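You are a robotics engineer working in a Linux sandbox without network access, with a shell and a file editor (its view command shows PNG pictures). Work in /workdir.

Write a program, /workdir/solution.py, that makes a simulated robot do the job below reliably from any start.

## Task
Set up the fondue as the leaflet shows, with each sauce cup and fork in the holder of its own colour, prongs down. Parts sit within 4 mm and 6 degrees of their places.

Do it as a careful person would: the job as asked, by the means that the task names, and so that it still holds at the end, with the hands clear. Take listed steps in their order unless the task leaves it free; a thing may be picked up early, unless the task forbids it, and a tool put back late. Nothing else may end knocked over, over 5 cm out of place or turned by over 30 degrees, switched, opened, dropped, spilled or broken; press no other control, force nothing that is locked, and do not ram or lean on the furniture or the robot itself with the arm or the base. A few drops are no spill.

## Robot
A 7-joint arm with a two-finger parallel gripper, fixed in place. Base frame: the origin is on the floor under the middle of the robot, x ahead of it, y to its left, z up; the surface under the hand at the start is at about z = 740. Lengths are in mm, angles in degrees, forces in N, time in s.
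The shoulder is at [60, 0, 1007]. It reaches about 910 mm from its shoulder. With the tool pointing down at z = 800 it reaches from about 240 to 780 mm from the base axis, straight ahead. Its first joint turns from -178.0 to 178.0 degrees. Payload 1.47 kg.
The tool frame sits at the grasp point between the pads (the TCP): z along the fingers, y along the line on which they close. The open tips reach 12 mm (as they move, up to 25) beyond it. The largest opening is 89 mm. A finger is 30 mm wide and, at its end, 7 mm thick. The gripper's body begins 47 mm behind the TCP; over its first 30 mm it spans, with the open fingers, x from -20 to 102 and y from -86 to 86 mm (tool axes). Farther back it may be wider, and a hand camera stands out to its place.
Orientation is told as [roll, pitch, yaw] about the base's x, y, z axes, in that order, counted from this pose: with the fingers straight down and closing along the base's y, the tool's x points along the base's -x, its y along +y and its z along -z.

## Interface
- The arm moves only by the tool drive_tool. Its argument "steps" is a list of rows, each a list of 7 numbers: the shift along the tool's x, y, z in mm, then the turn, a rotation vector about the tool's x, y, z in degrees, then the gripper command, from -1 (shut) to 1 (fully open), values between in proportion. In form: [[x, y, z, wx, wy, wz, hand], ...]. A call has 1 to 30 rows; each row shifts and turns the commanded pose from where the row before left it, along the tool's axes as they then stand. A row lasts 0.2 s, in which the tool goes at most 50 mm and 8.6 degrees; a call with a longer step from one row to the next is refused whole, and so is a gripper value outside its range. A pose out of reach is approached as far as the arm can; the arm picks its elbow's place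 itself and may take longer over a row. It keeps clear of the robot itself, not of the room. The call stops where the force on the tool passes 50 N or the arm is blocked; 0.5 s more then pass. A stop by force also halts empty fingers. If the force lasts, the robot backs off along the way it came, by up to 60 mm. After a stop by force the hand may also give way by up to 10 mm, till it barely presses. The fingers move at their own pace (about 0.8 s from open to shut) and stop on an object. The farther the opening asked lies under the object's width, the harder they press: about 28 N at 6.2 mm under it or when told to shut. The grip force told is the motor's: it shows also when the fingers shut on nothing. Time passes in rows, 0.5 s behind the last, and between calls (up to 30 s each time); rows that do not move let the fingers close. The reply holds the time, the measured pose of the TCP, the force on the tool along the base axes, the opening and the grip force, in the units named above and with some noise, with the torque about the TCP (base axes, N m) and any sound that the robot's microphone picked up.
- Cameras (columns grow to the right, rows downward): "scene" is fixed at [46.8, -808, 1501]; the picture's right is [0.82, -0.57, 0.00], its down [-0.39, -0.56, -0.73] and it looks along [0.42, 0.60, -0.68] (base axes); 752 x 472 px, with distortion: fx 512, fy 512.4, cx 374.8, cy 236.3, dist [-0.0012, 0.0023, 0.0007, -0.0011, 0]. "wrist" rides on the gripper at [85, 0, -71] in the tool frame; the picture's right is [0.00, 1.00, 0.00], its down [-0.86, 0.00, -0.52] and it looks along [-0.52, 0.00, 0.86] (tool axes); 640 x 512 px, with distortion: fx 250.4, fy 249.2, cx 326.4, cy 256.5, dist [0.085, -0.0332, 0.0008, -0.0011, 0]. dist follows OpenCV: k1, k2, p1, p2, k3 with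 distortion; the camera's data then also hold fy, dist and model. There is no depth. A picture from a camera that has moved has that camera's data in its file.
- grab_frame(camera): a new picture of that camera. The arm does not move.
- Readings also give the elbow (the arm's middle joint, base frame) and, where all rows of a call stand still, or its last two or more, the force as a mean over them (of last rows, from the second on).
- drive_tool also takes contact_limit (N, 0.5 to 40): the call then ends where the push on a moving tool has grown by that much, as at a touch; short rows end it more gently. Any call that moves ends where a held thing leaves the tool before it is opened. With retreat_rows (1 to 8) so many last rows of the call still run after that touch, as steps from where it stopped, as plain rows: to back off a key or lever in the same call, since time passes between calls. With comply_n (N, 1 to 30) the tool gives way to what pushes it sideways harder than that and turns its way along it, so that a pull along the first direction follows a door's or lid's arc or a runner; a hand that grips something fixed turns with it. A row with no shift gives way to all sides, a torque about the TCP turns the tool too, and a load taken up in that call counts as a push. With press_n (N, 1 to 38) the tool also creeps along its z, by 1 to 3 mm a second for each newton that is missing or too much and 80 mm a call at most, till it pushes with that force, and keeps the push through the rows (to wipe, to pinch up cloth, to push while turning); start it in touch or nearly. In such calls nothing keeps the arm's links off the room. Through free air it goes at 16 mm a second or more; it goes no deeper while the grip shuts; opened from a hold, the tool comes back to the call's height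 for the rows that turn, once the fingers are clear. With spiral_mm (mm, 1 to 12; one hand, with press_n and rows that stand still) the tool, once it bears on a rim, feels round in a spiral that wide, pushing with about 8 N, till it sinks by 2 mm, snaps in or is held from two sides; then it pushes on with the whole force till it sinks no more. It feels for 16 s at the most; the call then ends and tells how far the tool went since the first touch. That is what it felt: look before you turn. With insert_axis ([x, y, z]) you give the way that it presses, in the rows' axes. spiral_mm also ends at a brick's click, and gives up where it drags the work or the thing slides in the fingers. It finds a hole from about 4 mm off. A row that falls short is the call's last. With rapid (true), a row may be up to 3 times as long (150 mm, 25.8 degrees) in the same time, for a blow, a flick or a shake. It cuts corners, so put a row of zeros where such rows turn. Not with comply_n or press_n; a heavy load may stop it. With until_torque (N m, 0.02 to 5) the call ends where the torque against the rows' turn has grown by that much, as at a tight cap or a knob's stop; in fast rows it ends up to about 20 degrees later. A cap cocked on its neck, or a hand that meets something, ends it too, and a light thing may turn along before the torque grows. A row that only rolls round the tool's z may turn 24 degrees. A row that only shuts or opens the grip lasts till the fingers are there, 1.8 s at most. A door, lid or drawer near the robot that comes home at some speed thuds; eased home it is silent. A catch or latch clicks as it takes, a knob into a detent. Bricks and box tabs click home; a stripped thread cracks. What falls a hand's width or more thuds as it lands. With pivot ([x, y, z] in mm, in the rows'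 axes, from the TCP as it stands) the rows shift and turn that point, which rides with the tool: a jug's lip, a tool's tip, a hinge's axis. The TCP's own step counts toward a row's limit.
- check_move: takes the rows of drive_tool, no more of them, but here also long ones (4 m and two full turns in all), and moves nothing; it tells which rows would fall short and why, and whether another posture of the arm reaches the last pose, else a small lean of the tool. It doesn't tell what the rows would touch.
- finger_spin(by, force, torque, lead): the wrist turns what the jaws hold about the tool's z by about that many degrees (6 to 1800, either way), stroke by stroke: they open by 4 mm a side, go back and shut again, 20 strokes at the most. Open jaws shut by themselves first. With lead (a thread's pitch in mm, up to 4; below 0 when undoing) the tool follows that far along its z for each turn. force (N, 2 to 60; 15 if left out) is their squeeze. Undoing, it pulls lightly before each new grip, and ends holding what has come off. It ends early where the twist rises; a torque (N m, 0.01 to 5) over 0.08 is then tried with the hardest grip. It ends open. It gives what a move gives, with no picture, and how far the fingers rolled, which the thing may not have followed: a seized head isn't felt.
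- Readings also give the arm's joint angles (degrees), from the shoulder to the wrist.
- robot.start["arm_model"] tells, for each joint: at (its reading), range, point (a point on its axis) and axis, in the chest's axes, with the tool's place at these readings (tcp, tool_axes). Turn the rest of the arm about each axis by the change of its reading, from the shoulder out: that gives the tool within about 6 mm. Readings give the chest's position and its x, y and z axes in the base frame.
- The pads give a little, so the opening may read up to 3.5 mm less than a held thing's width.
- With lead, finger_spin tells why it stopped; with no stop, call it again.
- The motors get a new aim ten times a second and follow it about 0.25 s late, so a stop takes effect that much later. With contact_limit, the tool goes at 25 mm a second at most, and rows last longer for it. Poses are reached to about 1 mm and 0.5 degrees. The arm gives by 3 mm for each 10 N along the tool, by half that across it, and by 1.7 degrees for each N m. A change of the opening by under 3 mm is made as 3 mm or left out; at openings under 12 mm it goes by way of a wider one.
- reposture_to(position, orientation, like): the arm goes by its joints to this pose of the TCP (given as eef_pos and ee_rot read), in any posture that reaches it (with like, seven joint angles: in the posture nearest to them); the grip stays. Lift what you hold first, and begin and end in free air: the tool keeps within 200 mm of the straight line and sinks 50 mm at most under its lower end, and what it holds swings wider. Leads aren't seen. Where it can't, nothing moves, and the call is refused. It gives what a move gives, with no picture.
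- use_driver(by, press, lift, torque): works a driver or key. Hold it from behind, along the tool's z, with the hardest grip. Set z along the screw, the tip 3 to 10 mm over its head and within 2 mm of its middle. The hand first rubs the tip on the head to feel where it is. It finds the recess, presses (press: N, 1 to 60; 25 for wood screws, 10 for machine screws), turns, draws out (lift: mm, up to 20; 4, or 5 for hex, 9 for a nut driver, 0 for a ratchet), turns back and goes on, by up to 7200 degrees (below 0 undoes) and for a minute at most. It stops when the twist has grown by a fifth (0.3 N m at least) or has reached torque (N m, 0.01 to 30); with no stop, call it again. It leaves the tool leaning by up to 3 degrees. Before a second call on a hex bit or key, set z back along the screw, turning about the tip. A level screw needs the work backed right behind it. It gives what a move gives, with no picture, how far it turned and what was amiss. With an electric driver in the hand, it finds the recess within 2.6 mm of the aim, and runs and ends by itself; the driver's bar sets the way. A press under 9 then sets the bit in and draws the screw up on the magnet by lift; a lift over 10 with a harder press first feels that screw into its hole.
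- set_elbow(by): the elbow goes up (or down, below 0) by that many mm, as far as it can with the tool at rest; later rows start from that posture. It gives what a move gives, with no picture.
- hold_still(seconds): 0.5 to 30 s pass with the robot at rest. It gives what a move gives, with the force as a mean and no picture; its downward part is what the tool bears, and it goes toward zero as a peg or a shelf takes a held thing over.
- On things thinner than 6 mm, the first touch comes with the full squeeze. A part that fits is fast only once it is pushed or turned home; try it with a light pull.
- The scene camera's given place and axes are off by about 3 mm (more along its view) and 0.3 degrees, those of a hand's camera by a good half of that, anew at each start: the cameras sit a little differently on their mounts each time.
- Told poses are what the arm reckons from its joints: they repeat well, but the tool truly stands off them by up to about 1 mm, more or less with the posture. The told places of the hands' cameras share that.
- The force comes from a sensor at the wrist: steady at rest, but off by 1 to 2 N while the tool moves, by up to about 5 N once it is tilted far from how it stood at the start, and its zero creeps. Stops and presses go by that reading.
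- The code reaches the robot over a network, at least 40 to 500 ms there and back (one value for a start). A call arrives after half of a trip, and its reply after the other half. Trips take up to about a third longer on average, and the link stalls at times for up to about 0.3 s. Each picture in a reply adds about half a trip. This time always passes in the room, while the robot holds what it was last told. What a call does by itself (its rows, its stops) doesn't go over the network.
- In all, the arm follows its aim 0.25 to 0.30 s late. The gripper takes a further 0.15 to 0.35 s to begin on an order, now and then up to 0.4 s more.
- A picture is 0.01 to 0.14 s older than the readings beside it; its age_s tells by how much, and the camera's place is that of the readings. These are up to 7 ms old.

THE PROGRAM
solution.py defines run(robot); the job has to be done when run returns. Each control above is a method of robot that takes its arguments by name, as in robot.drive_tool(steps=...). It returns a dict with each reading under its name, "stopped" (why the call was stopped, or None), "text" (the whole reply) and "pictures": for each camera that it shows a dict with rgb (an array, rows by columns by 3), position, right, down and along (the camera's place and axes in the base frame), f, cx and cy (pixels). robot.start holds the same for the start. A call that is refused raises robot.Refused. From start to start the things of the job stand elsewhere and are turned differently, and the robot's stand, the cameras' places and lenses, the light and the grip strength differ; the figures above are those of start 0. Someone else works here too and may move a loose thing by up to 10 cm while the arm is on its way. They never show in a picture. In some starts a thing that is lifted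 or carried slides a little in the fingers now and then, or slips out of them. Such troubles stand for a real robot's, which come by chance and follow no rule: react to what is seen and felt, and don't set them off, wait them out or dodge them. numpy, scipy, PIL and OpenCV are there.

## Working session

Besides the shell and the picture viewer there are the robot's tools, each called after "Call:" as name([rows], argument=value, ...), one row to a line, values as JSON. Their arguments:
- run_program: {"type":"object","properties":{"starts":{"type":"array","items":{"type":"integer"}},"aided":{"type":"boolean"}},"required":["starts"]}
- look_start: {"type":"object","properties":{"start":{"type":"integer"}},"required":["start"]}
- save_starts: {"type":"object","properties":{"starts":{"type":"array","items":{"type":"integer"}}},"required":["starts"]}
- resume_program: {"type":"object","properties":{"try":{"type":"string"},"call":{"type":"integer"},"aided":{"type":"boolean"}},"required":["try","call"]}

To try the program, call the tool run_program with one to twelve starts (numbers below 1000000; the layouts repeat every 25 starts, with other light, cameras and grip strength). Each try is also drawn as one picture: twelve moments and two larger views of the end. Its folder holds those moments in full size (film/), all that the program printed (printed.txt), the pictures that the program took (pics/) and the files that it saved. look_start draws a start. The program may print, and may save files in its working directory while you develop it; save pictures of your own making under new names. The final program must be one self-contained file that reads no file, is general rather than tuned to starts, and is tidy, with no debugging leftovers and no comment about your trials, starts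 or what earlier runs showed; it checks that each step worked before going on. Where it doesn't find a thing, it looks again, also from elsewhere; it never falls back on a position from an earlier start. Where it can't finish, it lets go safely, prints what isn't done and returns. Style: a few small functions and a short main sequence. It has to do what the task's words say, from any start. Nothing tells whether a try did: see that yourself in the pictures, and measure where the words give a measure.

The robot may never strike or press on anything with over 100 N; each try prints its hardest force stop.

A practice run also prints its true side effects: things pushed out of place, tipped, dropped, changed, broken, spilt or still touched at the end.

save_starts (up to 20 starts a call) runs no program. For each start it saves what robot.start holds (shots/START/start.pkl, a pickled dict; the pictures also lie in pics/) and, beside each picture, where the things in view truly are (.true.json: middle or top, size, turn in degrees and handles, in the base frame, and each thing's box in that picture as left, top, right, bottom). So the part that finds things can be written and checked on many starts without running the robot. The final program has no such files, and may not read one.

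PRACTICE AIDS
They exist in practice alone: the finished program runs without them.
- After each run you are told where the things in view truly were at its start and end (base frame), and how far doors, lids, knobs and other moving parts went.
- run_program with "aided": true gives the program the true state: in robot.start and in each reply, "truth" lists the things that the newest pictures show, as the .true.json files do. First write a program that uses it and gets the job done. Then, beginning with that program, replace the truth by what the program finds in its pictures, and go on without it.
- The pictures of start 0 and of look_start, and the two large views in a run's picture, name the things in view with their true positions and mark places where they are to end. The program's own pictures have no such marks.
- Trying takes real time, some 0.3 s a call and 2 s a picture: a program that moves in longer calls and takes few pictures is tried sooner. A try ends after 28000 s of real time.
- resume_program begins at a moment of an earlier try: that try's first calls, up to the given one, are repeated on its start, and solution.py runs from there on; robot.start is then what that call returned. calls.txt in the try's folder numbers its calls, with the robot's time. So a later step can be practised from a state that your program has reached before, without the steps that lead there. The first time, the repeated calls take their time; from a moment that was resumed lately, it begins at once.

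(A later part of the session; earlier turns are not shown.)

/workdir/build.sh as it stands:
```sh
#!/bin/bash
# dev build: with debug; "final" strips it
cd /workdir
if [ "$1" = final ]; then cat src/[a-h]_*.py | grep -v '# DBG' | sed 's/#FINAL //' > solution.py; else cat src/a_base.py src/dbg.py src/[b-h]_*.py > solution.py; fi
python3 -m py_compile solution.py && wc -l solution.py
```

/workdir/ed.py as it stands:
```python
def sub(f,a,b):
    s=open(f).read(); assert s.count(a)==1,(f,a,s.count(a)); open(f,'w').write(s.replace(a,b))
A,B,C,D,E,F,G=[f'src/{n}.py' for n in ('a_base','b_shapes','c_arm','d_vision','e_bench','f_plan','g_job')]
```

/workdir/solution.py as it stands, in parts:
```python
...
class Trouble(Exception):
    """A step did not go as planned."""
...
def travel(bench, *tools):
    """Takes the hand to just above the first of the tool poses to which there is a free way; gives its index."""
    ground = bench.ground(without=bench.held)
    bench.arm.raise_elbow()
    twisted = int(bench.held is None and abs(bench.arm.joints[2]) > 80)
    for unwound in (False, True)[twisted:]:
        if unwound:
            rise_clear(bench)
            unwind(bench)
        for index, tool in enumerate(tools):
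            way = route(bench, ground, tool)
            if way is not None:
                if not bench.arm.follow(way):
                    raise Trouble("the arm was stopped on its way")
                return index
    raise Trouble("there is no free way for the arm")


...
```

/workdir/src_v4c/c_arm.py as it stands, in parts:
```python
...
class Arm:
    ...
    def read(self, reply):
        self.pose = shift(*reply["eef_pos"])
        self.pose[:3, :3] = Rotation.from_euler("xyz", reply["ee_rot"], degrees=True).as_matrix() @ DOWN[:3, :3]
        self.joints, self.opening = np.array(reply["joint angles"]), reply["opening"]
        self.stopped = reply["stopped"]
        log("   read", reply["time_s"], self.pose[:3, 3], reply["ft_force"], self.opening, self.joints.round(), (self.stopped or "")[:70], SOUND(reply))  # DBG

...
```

```bash
cd /workdir && cat src/g_job.py
```

```text
# ---------------------------------------------------------------- finding things

PLAIN, SURE, LIKELY = 0.33, 0.24, 0.08  # scores of a sighting
MOUNT = np.array([1.5, 1.5, 2.5, 0.2, 0.2, 0.2])  # how far the camera may sit off its told place
# Camera stations: place in the slab's frame, heading and tilt of the hand.
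OVER_SLAB = [(10, 70, 270, 270, 15), (70, 0, 270, 180, 15), (10, -70, 270, 90, 15)]
OVER_TABLE = [(40, 200, 370, 110, 15), (80, 330, 370, 200, 15), (20, -260, 370, 250, 15), (70, -350, 370, 170, 15)]
OVER_RIM = [(0, 480, 400, 250, 10), (180, 280, 400, 190, 30), (-40, 100, 420, 100, 10), (-40, -100, 420, 260, 10),
            (180, -280, 400, 170, 30), (0, -480, 400, 110, 10)]


def look_from(bench, frame, x, y, z, heading, tilt):
    """A view from a station given in a frame, or from as near to it as the arm gets."""
    tool = frame @ shift(x, y, z) @ turn(z=heading) @ turn(y=tilt) @ DOWN @ shift(*-bench.optics.place[:3, 3])
    inward = np.sign(500 - np.hypot(*tool[:2, 3])) * np.array(polar(1, bearing(tool[:3, 3])))
    tools = (shift(*inward * distance) @ tool for distance in range(0, 400, 25))
    with suppress(Trouble):
        travel(bench, *islice((tool for tool in tools if bench.arm.chain.posture(tool) is not None), 5))
    return bench.look()


def look_around(bench, point, height=290):
    """Views of a point from the robot's side and from both flanks."""
    frame = shift(*point[:2], min(point[2], TABLE + 120) + height) @ turn(z=bearing(point))
    return [look_from(bench, frame, *station) for station in ((-20, 80, 0, 250, 15), (30, 0, 0, 180, 18), (-20, -80, 0, 110, 15))]


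def supported(bench, thing, pose):
    """Whether the thing at this pose neither sinks into the table or the slab nor floats."""
    points = put(pose, thing.shape.bulk)
    x, y, z = put(inv(bench.slab.pose), points).T
    height = (z - SLAB_TOP * (np.hypot(x, y) < 138)).min()
    return height > -4 and (height < 4 or KDTree(bench.obstacles(without=thing)).query(points)[0].min() < 9)


def locate(bench, thing, views, middle, reach, fallen=False):
    """The best pose and its score for the thing as it is laid out, or also as it may have fallen."""
    shape, rests = thing.shape, [shift(z=TABLE) @ (np.eye(4) if thing.rest is None else thing.rest)]
    taken = np.array([[0, 0, 0], *(other.middle() for other in bench.known(without=thing))])
    DUMP(bench, thing, views, middle, reach) if fallen else 0  # DBG
    for view in views:
        view.hide(bench.bulk(without=thing), -6)
    rests += [shift(z=TABLE + height) @ rest for rest in shape.rests() for height in (0, SLAB_TOP) if fallen]
    found = [(1.15, *best_of(shape, views, search_level(shape, views, rest, middle, reach), FLAT, taken)) for rest in rests]
    if fallen:
        found += [(1, *best_of(shape, views, search_fallen(shape, views, middle, reach), FREE, taken))]
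        found += [(1.15, *settle(shape, views, thing.pose, FREE / 3))] if thing.pose is not None else []
        found = [(favour * (1 if supported(bench, thing, pose) else 0.6), pose, score) for favour, pose, score in found]
    pose, score = max(((pose, favour * score) for favour, pose, score in found), key=last)
    log("  spot", thing.name, len(views), reach, [round(float(f[0] * f[2]), 2) for f in found], ERR(thing, pose))  # DBG
    DRAW(views[-1], thing, pose)  # DBG
    return pose @ turn(z=bearing(pose[2, :2])) if thing.period == 15 and lean(pose) > 5 else pose, score


def spot(bench, thing, views, middle, reach):
    """Searches the views for the thing as it is laid out; tells whether it was found."""
    pose, score = locate(bench, thing, views, middle, reach)
    if score > SURE:
        thing.pose, thing.berth = pose, None if thing.mount is None else put(pose, thing.mount)
    return score > SURE


def find(bench, part):
    """Looks for the part around where it was, then all over the table. A doubtful sighting gets a closer look."""
    bench.arm.set_opening(89)
    middle = bench.slab.middle() if part.pose is None else part.middle()
    views, found = look_around(bench, middle), []
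    for stations, reach in (([], 170), (OVER_TABLE, 800), (OVER_RIM, 800)):
        views += [look_from(bench, bench.slab.pose, *station) for station in stations]
        pose, score = locate(bench, part, views, middle, reach, fallen=True)
        if stations or score < PLAIN:
            near = put(pose, part.shape.middle())
            pose, score = locate(bench, part, look_around(bench, near, 250), near, 80, fallen=True)
        found.append((pose, score, score / (1 + (gap(pose, shift(*middle)) / 450) ** 2)))
        if score > SURE:
            break
    pose, score, _ = max(found, key=last)
    if score < 2 * LIKELY:
        raise Trouble(f"the {part.name} is nowhere to be seen")
    part.pose = pose


def find_slab(bench):
    """Finds the slab; gives the views used."""
    scene = bench.robot.start["pictures"]["scene"]
    middle = np.array(scene["position"]) + np.array(scene["along"]) * (TABLE - scene["position"][2]) / scene["along"][2]
    views = []
    for aside in (0, 25, -25):
        views.append(look_from(bench, shift(z=TABLE) @ turn(z=bearing(middle) + aside), 560, 0, 400, 180, 18))
        if spot(bench, bench.slab, views, middle, 500):
            return views
    raise Trouble("the slab is nowhere to be seen")


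def balance_colours(bench, views):
    """Takes the camera's colour cast from the grey stone of the slab."""
    bare = put(bench.slab.pose, np.r_[circle(SLAB_TOP, 88, count=60), circle(SLAB_TOP, 46, count=30)])
    stone = np.median(np.vstack([view.image[view.cells(view.pixels(bare)[0])] for view in views]), 0)
    bench.optics.balance = stone.mean() / stone


def calibrate(bench, views):
    """Fits the slab's pose together with the camera's true place on the hand, from several first guesses of that."""
    slab, optics, found = bench.slab, bench.optics, []
    for optics.error in motions(RANDOM.normal(0, np.linspace(0, 1.5, 24)[:, None] * MOUNT)):
        pose, agreement = fit(slab.shape, views, slab.pose, (*FLAT, *MOUNT), reaches=(8, 6, 4, 3, 2))
        found.append((pose, optics.error, agreement))
    pose, optics.error, _ = max(found, key=last)
    slab.pose = fit(slab.shape, views, pose, (*FLAT, *MOUNT), reaches=(2, 2, 1.5))[0]


def survey(bench):
    """Finds everything on the table, and how the camera truly sits on the hand."""
    slab, (leaflet, bowl) = bench.slab, bench.others
    unwind(bench)
    views = find_slab(bench)
    balance_colours(bench, views[-1:])
    views += [look_from(bench, slab.pose, *station) for station in OVER_TABLE]
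    if not spot(bench, leaflet, views, slab.pose[:3, 3], 600):
        views += [look_from(bench, slab.pose, *station) for station in OVER_RIM]
        spot(bench, leaflet, views, slab.pose[:3, 3], 600)
    close = [views[0]] + [look_from(bench, slab.pose, *station) for station in OVER_SLAB]
    views += close[1:]
    close[0].free = close[0].hand
    calibrate(bench, close)
    log("SLAB", ERR(slab, slab.pose), bench.optics.error[:3, 3], rotvec(bench.optics.error))  # DBG
    balance_colours(bench, close[1:])
    for stations in ([], [], OVER_RIM, []):
        unseen = [part for part in bench.parts if part.pose is None]
        views += [look_from(bench, slab.pose, *station) for station in stations if unseen]
        for thing in sorted(unseen, key=lambda part: -len(part.shape.bulk)) + [bowl] * (bowl.pose is None):
            spot(bench, thing, views, slab.pose[:3, 3], 750)
    legs = [part for part in bench.parts if part.name == "iron leg" and part.pose is not None]
    for leg in legs:
        leg.berth = put(shift(*leg.pose[:3, 3]) @ turn(z=bearing(legs[0].middle() - legs[-1].middle())), leg.mount)
    for part in bench.parts:
        if part.pose is None:
            find(bench, part)


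def refit(bench, thing, views, spread, frame=None):
    """The thing's pose near the noted one in the views, or None if it does not show there."""
    for view in views:
        view.hide(bench.bulk(without=thing))
    pose, score = settle(thing.shape, views, thing.pose, np.array(spread), frame)
    if thing is not bench.held or lean(pose) > 45:
        pose, score = or_double(thing.shape, views, pose, score, 1.15, np.array(spread), frame)
    log("  refit", thing.name, score, "moved", (pose - thing.pose)[:3, 3], rotvec(pose @ inv(thing.pose)), ERR(thing, pose))  # DBG
    DRAW(view, thing, pose)  # DBG
    return pose if score > LIKELY else None


def look_over(bench):
    """Views of the slab. As it may have been pushed, its noted pose follows them, and so do those of the seated parts."""
    slab, views = bench.slab, look_around(bench, bench.slab.middle())
    pose = refit(bench, slab, views, (10, 10, 0, 0, 0, 3))
    if pose is not None:
        log("NOTE slab follows", (pose - slab.pose)[:3, 3]) if gap(pose, slab.pose) > 2 else 0  # DBG
        for thing in [*(part for part in bench.parts if part.done), slab]:
            thing.pose = pose @ inv(slab.pose) @ thing.pose
    return views


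def look_ahead(bench, part):
    """Looks down on the way between the slab and the part, and notes where loose things have been moved to."""
    middle = 0.75 * part.middle() + 0.25 * bench.slab.middle()
    view = look_from(bench, shift(*middle[:2], TABLE) @ turn(z=bearing(middle)), 20, 0, 350, 180, 20)
    for thing in [*missing(bench), *bench.others[1:]]:
        if thing.pose is not None and thing.mount is None and gap(thing.pose, bench.slab.pose) > 160:
            view.hide(bench.bulk(without=thing))
            shown = view.shows(*view.pixels(put(thing.pose, thing.shape.coats[0][1]))).mean()
            log("  ahead", thing.name, shown, likeness(thing.shape, [view], thing.pose), ERR(thing, thing.pose))  # DBG
            if shown > 0.5 and likeness(thing.shape, [view], thing.pose) < 0.25:
                spot(bench, thing, [view], thing.middle(), 130)


# ---------------------------------------------------------------- the steps

# Where a seat is felt for: how far from where it shows, and in which direction from the camera's side.
FEELING = [(0.5, 180), *((1.7, angle) for angle in (180, 0, 240, 60, 120, 300)),
           *((3.4, angle) for angle in (180, 0, 225, 45, 135, 315, 90, 270)), (5.5, 180), (5.5, 0)]


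def shove(bench, part):
    """Pushes a part that leaves no room for the fingers to a freer place."""
    options = sorted(shoves(bench, part), key=first)[:12]
    bench.arm.set_opening(0)
    _, start, end = options[travel(bench, *(option[1] for option in options))]
    log("NOTE shove", start[:3, 3], end[:3, 3])  # DBG
    if lower(bench.arm, start) < 2:
        bench.arm.slide(end, 5, contact_limit=5)
        part.pose = shift(*(bench.arm.aim - start)[:3, 3]) @ part.pose
    rise_clear(bench)


def approach(bench, part):
    """Brings the open hand over the part, as last seen from there; gives the grip."""
    for _ in range(5):
        grip = choose_grip(bench, part)
        if grip is None:
            shove(bench, part)
            raise Trouble(f"there was no room to grip the {part.name}")
        planned = part.pose
        bench.arm.set_opening(part.width + part.spare)
        travel(bench, planned @ grip)
        pose = refit(bench, part, [bench.look()], (3, 3, 0.7, 0, 0, 3 if part.period > 15 or lean(planned) > 20 else 0))
        if pose is None:
            find(bench, part)
            continue
        part.pose = pose
        if gap(planned @ grip, pose @ grip) < 6:
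            return grip
    raise Trouble(f"the {part.name} does not stay in sight")


def lower(arm, tool, beyond=0):
    """Goes level to above the tool pose, then down to it or beyond till a touch; gives the height left above it."""
    arm.slide(shift(z=arm.aim[2, 3] - tool[2, 3]) @ tool)
    arm.slide(shift(z=-beyond) @ tool, 3 if beyond else 5, contact_limit=4 if beyond else 5)
    return arm.pose[2, 3] - tool[2, 3]


def take(bench, part):
    grip = approach(bench, part)
    if lower(bench.arm, part.pose @ grip) > 3:
        raise Trouble(f"the fingers met something beside the {part.name}")
    bench.arm.set_opening(0)
    bench.held, bench.from_table = part, abs(part.pose[2, 3] - TABLE) < 2
    bench.grip = bench.first_grip = inv(part.pose) @ bench.arm.pose
    check_hold(bench)


def draw_out(bench):
    """Lifts the held part straight up till the fingers would be clear of it had it stayed behind, and sees that it came along."""
    arm = bench.arm
    arm.lift(bench.ground().rise(put(arm.aim, hand_points(arm.opening)), 10) + 6)
    rise_clear(bench)
    check_hold(bench)
    measure(bench, bench.look())


def holding(bench):
    return bench.held is not None and abs(bench.arm.opening - bench.held.width) < 3


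def check_hold(bench):
    if not holding(bench):
        raise Trouble(f"the {bench.held.name} is not in the fingers")


def slid(bench):
    """How far the held part seems to have slid down since it was taken."""
    return max(0, (bench.arm.aim @ (inv(bench.first_grip) - inv(bench.grip)))[2, 3])


def measure(bench, view):
    """Sees how the held part lies in the fingers, in which it may have slid down."""
    part, slides = bench.held, np.r_[0, np.arange(30) - slid(bench)]
    poses = np.array([shift(z=-slide) for slide in slides]) @ view.tool @ inv(bench.grip)
    view.hide(bench.bulk(without=part))
    part.pose = poses[np.argmax(rating(part.shape, [view], poses) - 0.06 * (slides != 0))]
    log("NOTE slid", part.name, (poses[0] - part.pose)[2, 3], ERR(part, part.pose)) if (poses[0] - part.pose)[2, 3] else 0  # DBG
    play = CROSS_PLAY if abs(bench.grip[2, 2]) < 0.6 else part.play
    for _ in range(3):
        before, pose = part.pose, refit(bench, part, [view], play, view.tool @ shift(z=12))
        part.pose = before if pose is None else pose
        if gap(before, part.pose) < 4:
            break
    if bench.from_table:  # it was taken at a known height and cannot slide up: it only seems to be nearer
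        nearer, sight = max(0, inv(inv(view.tool) @ part.pose @ bench.first_grip)[2, 3]), part.middle() - view.told[:3, 3]
        part.pose = shift(*nearer * sight / (sight @ view.tool[:3, 2])) @ part.pose
        log("  nearer", nearer, ERR(part, part.pose))  # DBG
    bench.grip = inv(part.pose) @ view.tool


def slab_drift(bench, view):
    """The small shift with which the slab shows from here."""
    pose = refit(bench, bench.slab, [view], (1.2, 1.2, 0.5, 0, 0, 0.3))
    return np.eye(4) if pose is None else pose @ inv(bench.slab.pose)


def insert(bench, part):
    """Carries the held part to its seat and feels it in."""
    arm, ground = bench.arm, bench.ground(without=part)
    seats = [seat for _, seat in sorted(turns(bench, ground, part, bench.slab.pose @ part.seat, bench.grip), key=first)[:6]]
    if not seats:
        raise Trouble(f"the {part.name} has to be laid down and taken anew")
    seat = seats[travel(bench, *(seat @ bench.grip for seat in seats))]
    for count, (distance, angle) in enumerate(FEELING):
        check_hold(bench)
        if count % 4 < 2:
            view = bench.look()
            measure(bench, view)
            drift = slab_drift(bench, view)
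        tool = drift @ seat @ bench.grip
        height = lower(arm, shift(*polar(distance, angle + bearing(tool[:3, 1]) + 90)) @ tool, part.depth + 4 + slid(bench))
        log("  feel", part.name, count, bool(arm.stopped), height)  # DBG
        check_hold(bench)
        if not arm.stopped:
            rise_clear(bench)
        elif height < part.depth + 0.1 * count:
            bench.grip = shift(z=min(height + 1, 0)) @ bench.grip
            return
        else:
            arm.lift(7)
    raise Trouble(f"the {part.name} does not go into its seat")


def sway(bench, fork, foot, room):
    """Opens the fingers by the room; gives how far the fork's top then tips along them and towards one of them."""
    bench.arm.set_opening(fork.width + room)
    bench.arm.wait(1.5)
    fork.pose = foot
    pose = refit(bench, fork, [bench.look()], (0.3, 0.3, 0.3, 1.2, 2, 0), foot)
    log("  sway", *((0, 0) if pose is None else put(inv(foot) @ pose, [0, 0, 200])[:2]), room)  # DBG
    return (0, 0) if pose is None else put(inv(foot) @ pose, [0, 0, 200])[:2]


def balance(bench, fork):
    """Lets the fork go between barely open fingers, and takes and rights it again as long as it tips."""
    arm = bench.arm
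    foot = arm.aim @ inv(bench.grip)
    for _ in range(20):
        along, aside = sway(bench, fork, foot, 5.5)
        if abs(along) < 3.5 and abs(aside) < 2.4:
            along, aside = sway(bench, fork, foot, 18)
            if np.hypot(along, aside) < 3.7:
                return
        arm.slide(foot @ turn(y=np.degrees(along / 200)) @ bench.grip, 3)
        arm.set_opening(0)
        check_hold(bench)
        foot = foot @ turn(0.15 * np.sign(aside) * (abs(along) < 3.5), -0.25 * np.sign(along) * (abs(along) > 2))
        arm.slide(foot @ bench.grip, 3)


def release(bench):
    """Opens the fingers and takes the hand up, clear of everything."""
    arm, part = bench.arm, bench.held
    part.pose, bench.held = arm.pose @ inv(bench.grip), None
    arm.set_opening(part.width + max(part.spare - 4, 6))
    rise_clear(bench)


def at_seat(bench, part, play=None):
    """Whether the part's noted pose is in its seat, with its middle off by less than the play."""
    error = inv(bench.slab.pose @ part.seat) @ part.pose
    aside = np.hypot(*put(error, part.shape.middle())[:2])
    spin = wrap(bearing(error[:3, 0]), 180) * (part.period == 180)
    level = abs(error[2, 3]) < 2.4 + part.depth / 4 and lean(error) < part.slant
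    return level and abs(spin) < 4.5 and aside < (play or part.tolerance)


def confirm(bench, part, views):
    """Notes whether the part shows in its seat."""
    pose = refit(bench, part, views, (2.2, 2.2, 1, 2.2, 2.2, 1) if part.tippy else (1.2, 1.2, 1, 1.5, 1.5, 1))
    part.pose = part.pose if pose is None else pose
    log("  confirm", part.name, (inv(bench.slab.pose @ part.seat) @ part.pose)[:3, 3], lean(part.pose), "TRUE", SEATERR(bench, part))  # DBG
    log("NOTE doubt", part.name) if pose is None or not at_seat(bench, part) else 0  # DBG
    part.done = pose is not None and at_seat(bench, part)


def set_aside(bench):
    """Takes the held part down onto a free piece of the table."""
    part, ground, crowd = bench.held, bench.ground(without=bench.held), bench.obstacles(without=bench.held)[:, :2]
    spots = put(bench.slab.pose, lattice(range(-90, 91, 30), range(-420, 421, 30), [0]))
    spots = sorted(spots, key=lambda at: gap(shift(*at), bench.arm.aim) / 20 - min(np.hypot(*(crowd - at[:2]).T).min(), 150))
    grip = shift(z=8) @ laid_down(part, bench.grip) @ bench.grip
    places = (place for at in spots for _, place in islice(turns(bench, ground, part, shift(*at), grip, 30), 3))
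    tools = [place @ grip for place in islice(places, 18)]
    lower(bench.arm, tools[travel(bench, *tools)], 16 + slid(bench))


def let_go(bench):
    """Sets down what is still in the fingers, and takes the hand up."""
    try:
        if holding(bench):
            set_aside(bench)
    except (Trouble, bench.robot.Refused):
        if holding(bench):
            bench.arm.slide(shift(z=TABLE - bench.arm.aim[2, 3]) @ bench.arm.aim, 4, contact_limit=4)
    if bench.held is not None:
        release(bench)
    rise_clear(bench)


def recover(bench, part):
    """Frees the hand and finds out how things stand after a mishap."""
    let_go(bench)
    look_over(bench)
    find(bench, part)
    part.done = at_seat(bench, part)


def centre(bench, part):
    """The stand may sway in its sockets: pushes the pot back by the held guard, and on by as much as the stand gives."""
    aside = (bench.slab.pose @ part.seat - part.pose)[:2, 3]
    log("NOTE centre", aside)  # DBG
    bench.arm.slide(shift(*aside + 3.5 * unit(aside)) @ bench.arm.aim, 1, contact_limit=5)
    part.tolerance += 0.4  # so that a small error of the camera does not lead to endless pushes


def transfer(bench, part):
    look_ahead(bench, part)
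    take(bench, part)
    if part.name == "splash guard" and at_seat(bench, part, 7):
        centre(bench, part)
    else:
        draw_out(bench)
        insert(bench, part)
    if part.tippy:
        balance(bench, part)
    release(bench)
    confirm(bench, part, [bench.look()])


def install(bench, part):
    """Puts one part into its seat, starting over where something goes wrong."""
    for attempt in range(12):
        log("PART", part.name)  # DBG
        try:
            if attempt or part.tried:
                recover(bench, part)
            if not part.done:
                transfer(bench, part)
        except (Trouble, bench.robot.Refused) as trouble:
            print(f"{part.name}: {trouble}") if "stopped on its way" not in str(trouble) else 0  # DBG
            #FINAL print(f"{part.name}: {trouble}")
            log("TROUBLE", trouble)  # DBG
        if part.done:
            return
    raise Trouble(f"the {part.name} could not be seated")


def inspect(bench):
    """Lets things settle, and checks that the parts which nothing covers are still in their seats."""
    log("PART", "inspect")  # DBG
    bench.arm.wait(20)
    views = look_over(bench)
    for part in bench.parts:
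        if part.name.endswith(("sauce cup", "guard", "fork")):
            confirm(bench, part, views)


def missing(bench):
    return [part for part in bench.parts if not part.done]


def run(robot):
    bench = Bench(robot)
    try:
        survey(bench)
        for _ in range(6):
            if missing(bench):
                for part in missing(bench):
                    install(bench, part)
                inspect(bench)
    except (Trouble, robot.Refused) as trouble:
        print(f"Stopped: {trouble}")
    let_go(bench)
    bench.arm.lift(80)
    FINISH(bench)  # DBG
    print("Not done: " + ", ".join(part.name for part in missing(bench)) if missing(bench) else "The fondue is set up.")
```

```bash
cd /workdir && for r in runs/058_start519 runs/058_start524; do echo == $r; ls $r | head; grep -n -B14 -A6 "stopped on its way" $r/log.txt | cut -c1-220; done; grep -l "stopped on its way" runs/05[6-8]*/log.txt
```

```text
== runs/058_start519
calls.txt
film
film.png
finds.pkl
fits.pkl
log.txt
pics
printed.txt
solution.py
418-   read 290.0 [ 351.8 -291.6  813.6] [-0.2, -0.1, -0.3] 77.2 [-20.   5. -25. 140.   3.  36.  -4.]  
419-   off 1 [0.1 0.6 0.3] [-0.1  0.2 -0.3]
420-   read 292.3 [ 352.  -292.1  778. ] [-0.4, 0.0, 0.0] 77.2 [-21.  11. -23. 141.   8.  30.  -8.]  
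421-   off 8 [0.3 0.1 0.1] [-0.   0.1  0.2]
422-   read 294.4 [ 351.9 -292.2  778.1] [-0.4, 0.1, 0.3] 55.5 [-21.  11. -23. 141.   8.  30.  -8.]  
423-   read 295.8 [ 351.5 -292.1  803. ] [-0.1, -0.5, -1.3] 55.5 [-20.   7. -24. 140.   5.  34.  -6.]  
424-   off 3 [-0.4  0.   0.1] [-0.1 -0.  -0. ]
425-  look 41
426-  refit green sauce cup 0.19 moved [-0.5  0.3 -0.3] [-0.   0.3  0.2] err [ 0.2 -1.   0.2] tilt 0.4/0
427-  nearer 0 err [ 0.2 -1.   0.2] tilt 0.4/0
428-  predict [-13.  27.  -6. 111.   4.  42. -35.]
429-  route 21 top 822.29 [ 575.4 -169.5  821.2] [599.8 -16.4 210.   -0.2   0.2]
430-   read 298.8 [ 445.9 -296.7  821.9] [-0.5, 0.1, 0.0] 0.0 [-18.  16. -20. 124.   8.  41.  -8.] stopped in row 7: the held thing left the tool; the commanded pose is  
431-   off 21 [-129.5 -127.2    0.7] [ -0.2   0.3 -48.5]
432:TROUBLE the arm was stopped on its way
433-PART green sauce cup
434-   read 300.5 [ 445.9 -296.9  822.1] [-0.3, 0.4, -0.2] 73.2 [-18.  16. -20. 124.   8.  41.  -8.]  
435-   read 302.1 [ 446.2 -296.7  858.3] [-0.1, 0.2, 0.0] 73.2 [-18.  12. -20. 122.   6.  47.  -6.]  
436-   off 4 [ 0.3  0.  -0.1] [-0.1 -0.1  0. ]
437-   read 303.0 [ 446.1 -296.7  858. ] [-0.1, 0.3, 0.1] 73.2 [-18.  12. -20. 122.   6.  47.  -6.]  
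438-   off 1 [ 0.   0.  -0.4] [-0. -0. -0.]
== runs/058_start524
calls.txt
film
film.png
finds.pkl
fits.pkl
log.txt
pics
printed.txt
solution.py
260-   read 191.8 [ 355.6 -556.2  813.1] [-0.6, 0.2, 0.1] 76.8 [-54.  41. -10.  85.   8.  55. -10.]  
261-   off 1 [ 0.3 -0.6  0.2] [-0.  -0.1 -0.2]
262-   read 194.0 [ 354.8 -555.7  779. ] [-0.4, 0.0, 0.4] 76.8 [-54.  44. -10.  86.   9.  51. -11.]  
263-   off 7 [-0.5 -0.1  0.3] [-0.  -0.1 -0.2]
264-   read 196.2 [ 354.7 -555.7  779.3] [-0.5, 0.0, 0.5] 54.4 [-54.  44. -10.  86.   9.  51. -11.]  
265-   read 197.7 [ 354.6 -554.8  803.5] [-0.4, 0.1, -0.5] 54.4 [-54.  41. -10.  86.   8.  53. -10.]  
266-   off 3 [-0.4  0.9 -0.4] [-0.  -0.1 -0.1]
267-  look 26
268-  refit yellow sauce cup 0.25 moved [-1.   0.1 -1. ] [0.8 0.7 0.3] err [-0.4  0.5  0. ] tilt 1.0/0
269-  nearer 0 err [-0.4  0.5  0. ] tilt 1.0/0
270-  predict [-31.  -3.   5. 153.   1.  29. -12.]
271-  route 25 top 836.7 [ 379.8 -152.9  822.5] [409.4 -21.9 186.5  -0.2   1.1]
272-   read 200.6 [ 364.9 -478.7  836.6] [0.0, -0.3, 0.1] 4.1 [-49.  27. -10. 103.   6.  50. -12.] stopped in row 7: the held thing left the tool; the commanded pose is  
273-   off 25 [ -14.9 -325.8   14.1] [  0.3   1.1 -33.7]
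274:TROUBLE the arm was stopped on its way
275-PART yellow sauce cup
276-   read 202.6 [ 364.9 -478.8  836.8] [-0.2, -0.2, 0.1] 72.8 [-49.  27. -10. 103.   6.  50. -12.]  
277-   read 204.1 [ 364.8 -478.   872.1] [-0.4, -0.1, 0.4] 72.8 [-49.  24. -10. 101.   5.  55. -12.]  
278-   off 3 [-0.1  0.7 -0.2] [ 0.1  0.1 -0.1]
279-   read 205.1 [ 364.8 -478.   871.8] [-0.4, -0.1, 0.4] 72.8 [-49.  24. -10. 101.   5.  55. -12.]  
280-   off 1 [-0.   0.3 -0.4] [ 0.  0. -0.]
runs/058_start519/log.txt
runs/058_start524/log.txt
```

```bash
cd /workdir && python3 - <<'EOF'
from ed import *
sub(F, 'raise Trouble("the arm was stopped on its way")', 'raise Trouble(bench.arm.stopped or "the arm fell short on its way")')
sub(G, '''            print(f"{part.name}: {trouble}") if "stopped on its way" not in str(trouble) else 0  # DBG
            #FINAL print(f"{part.name}: {trouble}")
''', '''            print(f"{part.name}: {trouble}")
''')
EOF
./build.sh final; grep -nE "log\(|DBG|FINAL|open\(|pickle|truth|TRUTH|_N\[" solution.py; awk '{ if (length($0) > 120) n++; if (length($0) > m) m = length($0) } END { print n, m }' solution.py; python3 -m pyflakes solution.py 2>&1 | head; python3 -m pycodestyle --max-line-length=135 solution.py 2>&1 | head -20; grep -n "^# ---" -B3 -A2 solution.py
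```

```text
1429 solution.py
45 131
python3.13: No module named pyflakes
python3.13: No module named pycodestyle
17-    """A step did not go as planned."""
18-
19-
20:# ---------------------------------------------------------------- geometry
21-
22-def shift(x=0.0, y=0.0, z=0.0):
--
81-DOWN = turn(y=180)
82-
83-
84:# ---------------------------------------------------------------- what things look like
85-
86-# hue and its tolerance, least and most saturation, least and most brightness (1 is the picture's median)
--
261-    shape = Shape().turned((0, 25), (34, 37.5)).rims(34, 37.5).solid(lattice(*[range(-18, 19, 6)] * 2, [50]))
262-    return shape.coat("white", [circle(30, 11, count=9)], [circle(34, 35, count=9), circle(10, 60, count=9)])
263-
264:# ---------------------------------------------------------------- the arm
265-
266-class Chain:
--
378-        self.read(self.robot.drive_tool(steps=[[0, 0, 0, 0, 0, 0, self.grip]]))
379-
380-
381:# ---------------------------------------------------------------- seeing
382-
383-FLAT, FREE = np.array([20, 20, 0, 0, 0, 10]), np.array([8, 8, 8, 10, 10, 10])
--
672-    return np.c_[states[:, :3], spins.as_rotvec(degrees=True)]
673-
674-
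675:# ---------------------------------------------------------------- the things on the table
676-
677-CROSS_PLAY = (2.5, 0.5, 1.5, 0.1, 4, 0.1)  # of a rod that is held across
--
802-        return View(reply["pictures"]["wrist"], self.optics, self.arm.opening)
803-
804-
805:# ---------------------------------------------------------------- planning
806-
807-CLEARANCE = 22
--
986-    bench.arm.lift(above(bench, bench.ground(without=bench.held), bench.arm.aim)[2, 3] - bench.arm.aim[2, 3])
987-
988-
989:# ---------------------------------------------------------------- finding things
990-
991-PLAIN, SURE, LIKELY = 0.33, 0.24, 0.08  # scores of a sighting
--
1154-                spot(bench, thing, [view], thing.middle(), 130)
1155-
1156-
1157:# ---------------------------------------------------------------- the steps
1158-
1159-# Where a seat is felt for: how far from where it shows, and in which direction from the camera's side.
```

```bash
cd /workdir && sed -i '1s/^/\n/' src/c_arm.py && ./build.sh final && python3 - <<'EOF'
import ast, re, builtins
src = open('solution.py').read(); t = ast.parse(src)
defs = set()
for n in ast.walk(t):
    if isinstance(n, (ast.FunctionDef, ast.ClassDef)): defs.add(n.name)
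    if isinstance(n, (ast.Import, ast.ImportFrom)):
        for a in n.names: defs.add(a.asname or a.name)
for n in t.body:
    if isinstance(n, ast.Assign):
        for x in ast.walk(n.targets[0]):
            if isinstance(x, ast.Name): defs.add(x.id)
print("used once:", [d for d in defs if len(re.findall(r'\b'+d+r'\b', src)) < 2])
stored = {n.id for n in ast.walk(t) if isinstance(n, ast.Name) and isinstance(n.ctx, ast.Store)} | {a.arg for n in ast.walk(t) if isinstance(n, ast.arguments) for a in n.args + n.kwonlyargs + [x for x in (n.vararg, n.kwarg) if x]} | {n.name for n in ast.walk(t) if isinstance(n, ast.ExceptHandler) and n.name}
print("undefined:", {n.id for n in ast.walk(t) if isinstance(n, ast.Name) and isinstance(n.ctx, ast.Load)} - stored - defs - set(dir(builtins)))
for f in ast.walk(t):
    if isinstance(f, ast.FunctionDef):
        st = {n.id for n in ast.walk(f) if isinstance(n, ast.Name) and isinstance(n.ctx, ast.Store)} | {a.arg for a in f.args.args}
        ld = {n.id for n in ast.walk(f) if isinstance(n, ast.Name) and isinstance(n.ctx, ast.Load)}
        if st - ld - {'_', 'self'}: print(f.name, "unused", st - ld)
print("longest functions", sorted(((f.end_lineno - f.lineno + 1, f.name) for f in ast.walk(t) if isinstance(f, ast.FunctionDef)), reverse=True)[:6])
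attrs = {n.attr for n in ast.walk(t) if isinstance(n, ast.Attribute) and isinstance(n.ctx, ast.Store)}
print("attrs never read:", attrs - {n.attr for n in ast.walk(t) if isinstance(n, ast.Attribute) and isinstance(n.ctx, ast.Load)})
EOF
grep -n "#" solution.py | grep -v "^.*# ----" | cut -c1-170; cp -r src src_v5
```

```text
1430 solution.py
used once: []
undefined: set()
longest functions [(30, 'fit'), (26, 'survey'), (24, 'insert'), (23, 'fondue_parts'), (21, 'choose_grip'), (19, 'colour')]
attrs never read: set()
86:# hue and its tolerance, least and most saturation, least and most brightness (1 is the picture's median)
98:        self.doubles = doubles  # poses in which it looks nearly the same
99:        self.most_lean = most_lean  # it does not come to rest leaning by more
678:CROSS_PLAY = (2.5, 0.5, 1.5, 0.1, 4, 0.1)  # of a rod that is held across
685:    seat: np.ndarray = None  # where it belongs, in the slab's frame
686:    depth: float = 0  # it is in its seat when it stops less than this above it
687:    width: float = 0  # between the fingers
688:    grips: list = ()  # tool poses in its own frame, the best first
689:    rescue: list = ()  # more of them, for when it has fallen
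690:    period: int = 15  # it is the same after a turn by this much
691:    play: tuple = (2.5, 0.7, 3.5, 1.5, 3, 1.5)  # how it may shift and turn in the fingers
692:    rest: np.ndarray = None  # how it is laid out, if not upright on the table
693:    mount: np.ndarray = None  # bulk of what it is laid out in
694:    tippy: bool = False  # it leans in its seat unless it is let go just right
695:    tolerance: float = 3.8  # how far its middle may show off its place
696:    slant: float = 4.5  # how far it may show leaning there
697:    berth: np.ndarray = None  # its mount, where it was found
699:    spare: float = 22  # how much wider than the thing the fingers open
700:    tried: tuple = ()  # tool poses by which it was to be taken
701:    done: bool = False  # it was in its seat when last seen
992:PLAIN, SURE, LIKELY = 0.33, 0.24, 0.08  # scores of a sighting
993:MOUNT = np.array([1.5, 1.5, 2.5, 0.2, 0.2, 0.2])  # how far the camera may sit off its told place
994:# Camera stations: place in the slab's frame, heading and tilt of the hand.
1160:# Where a seat is felt for: how far from where it shows, and in which direction from the camera's side.
1248:    if bench.from_table:  # it was taken at a known height and cannot slide up: it only seems to be nearer
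1372:    part.tolerance += 0.4  # so that a small error of the camera does not lead to endless pushes
```

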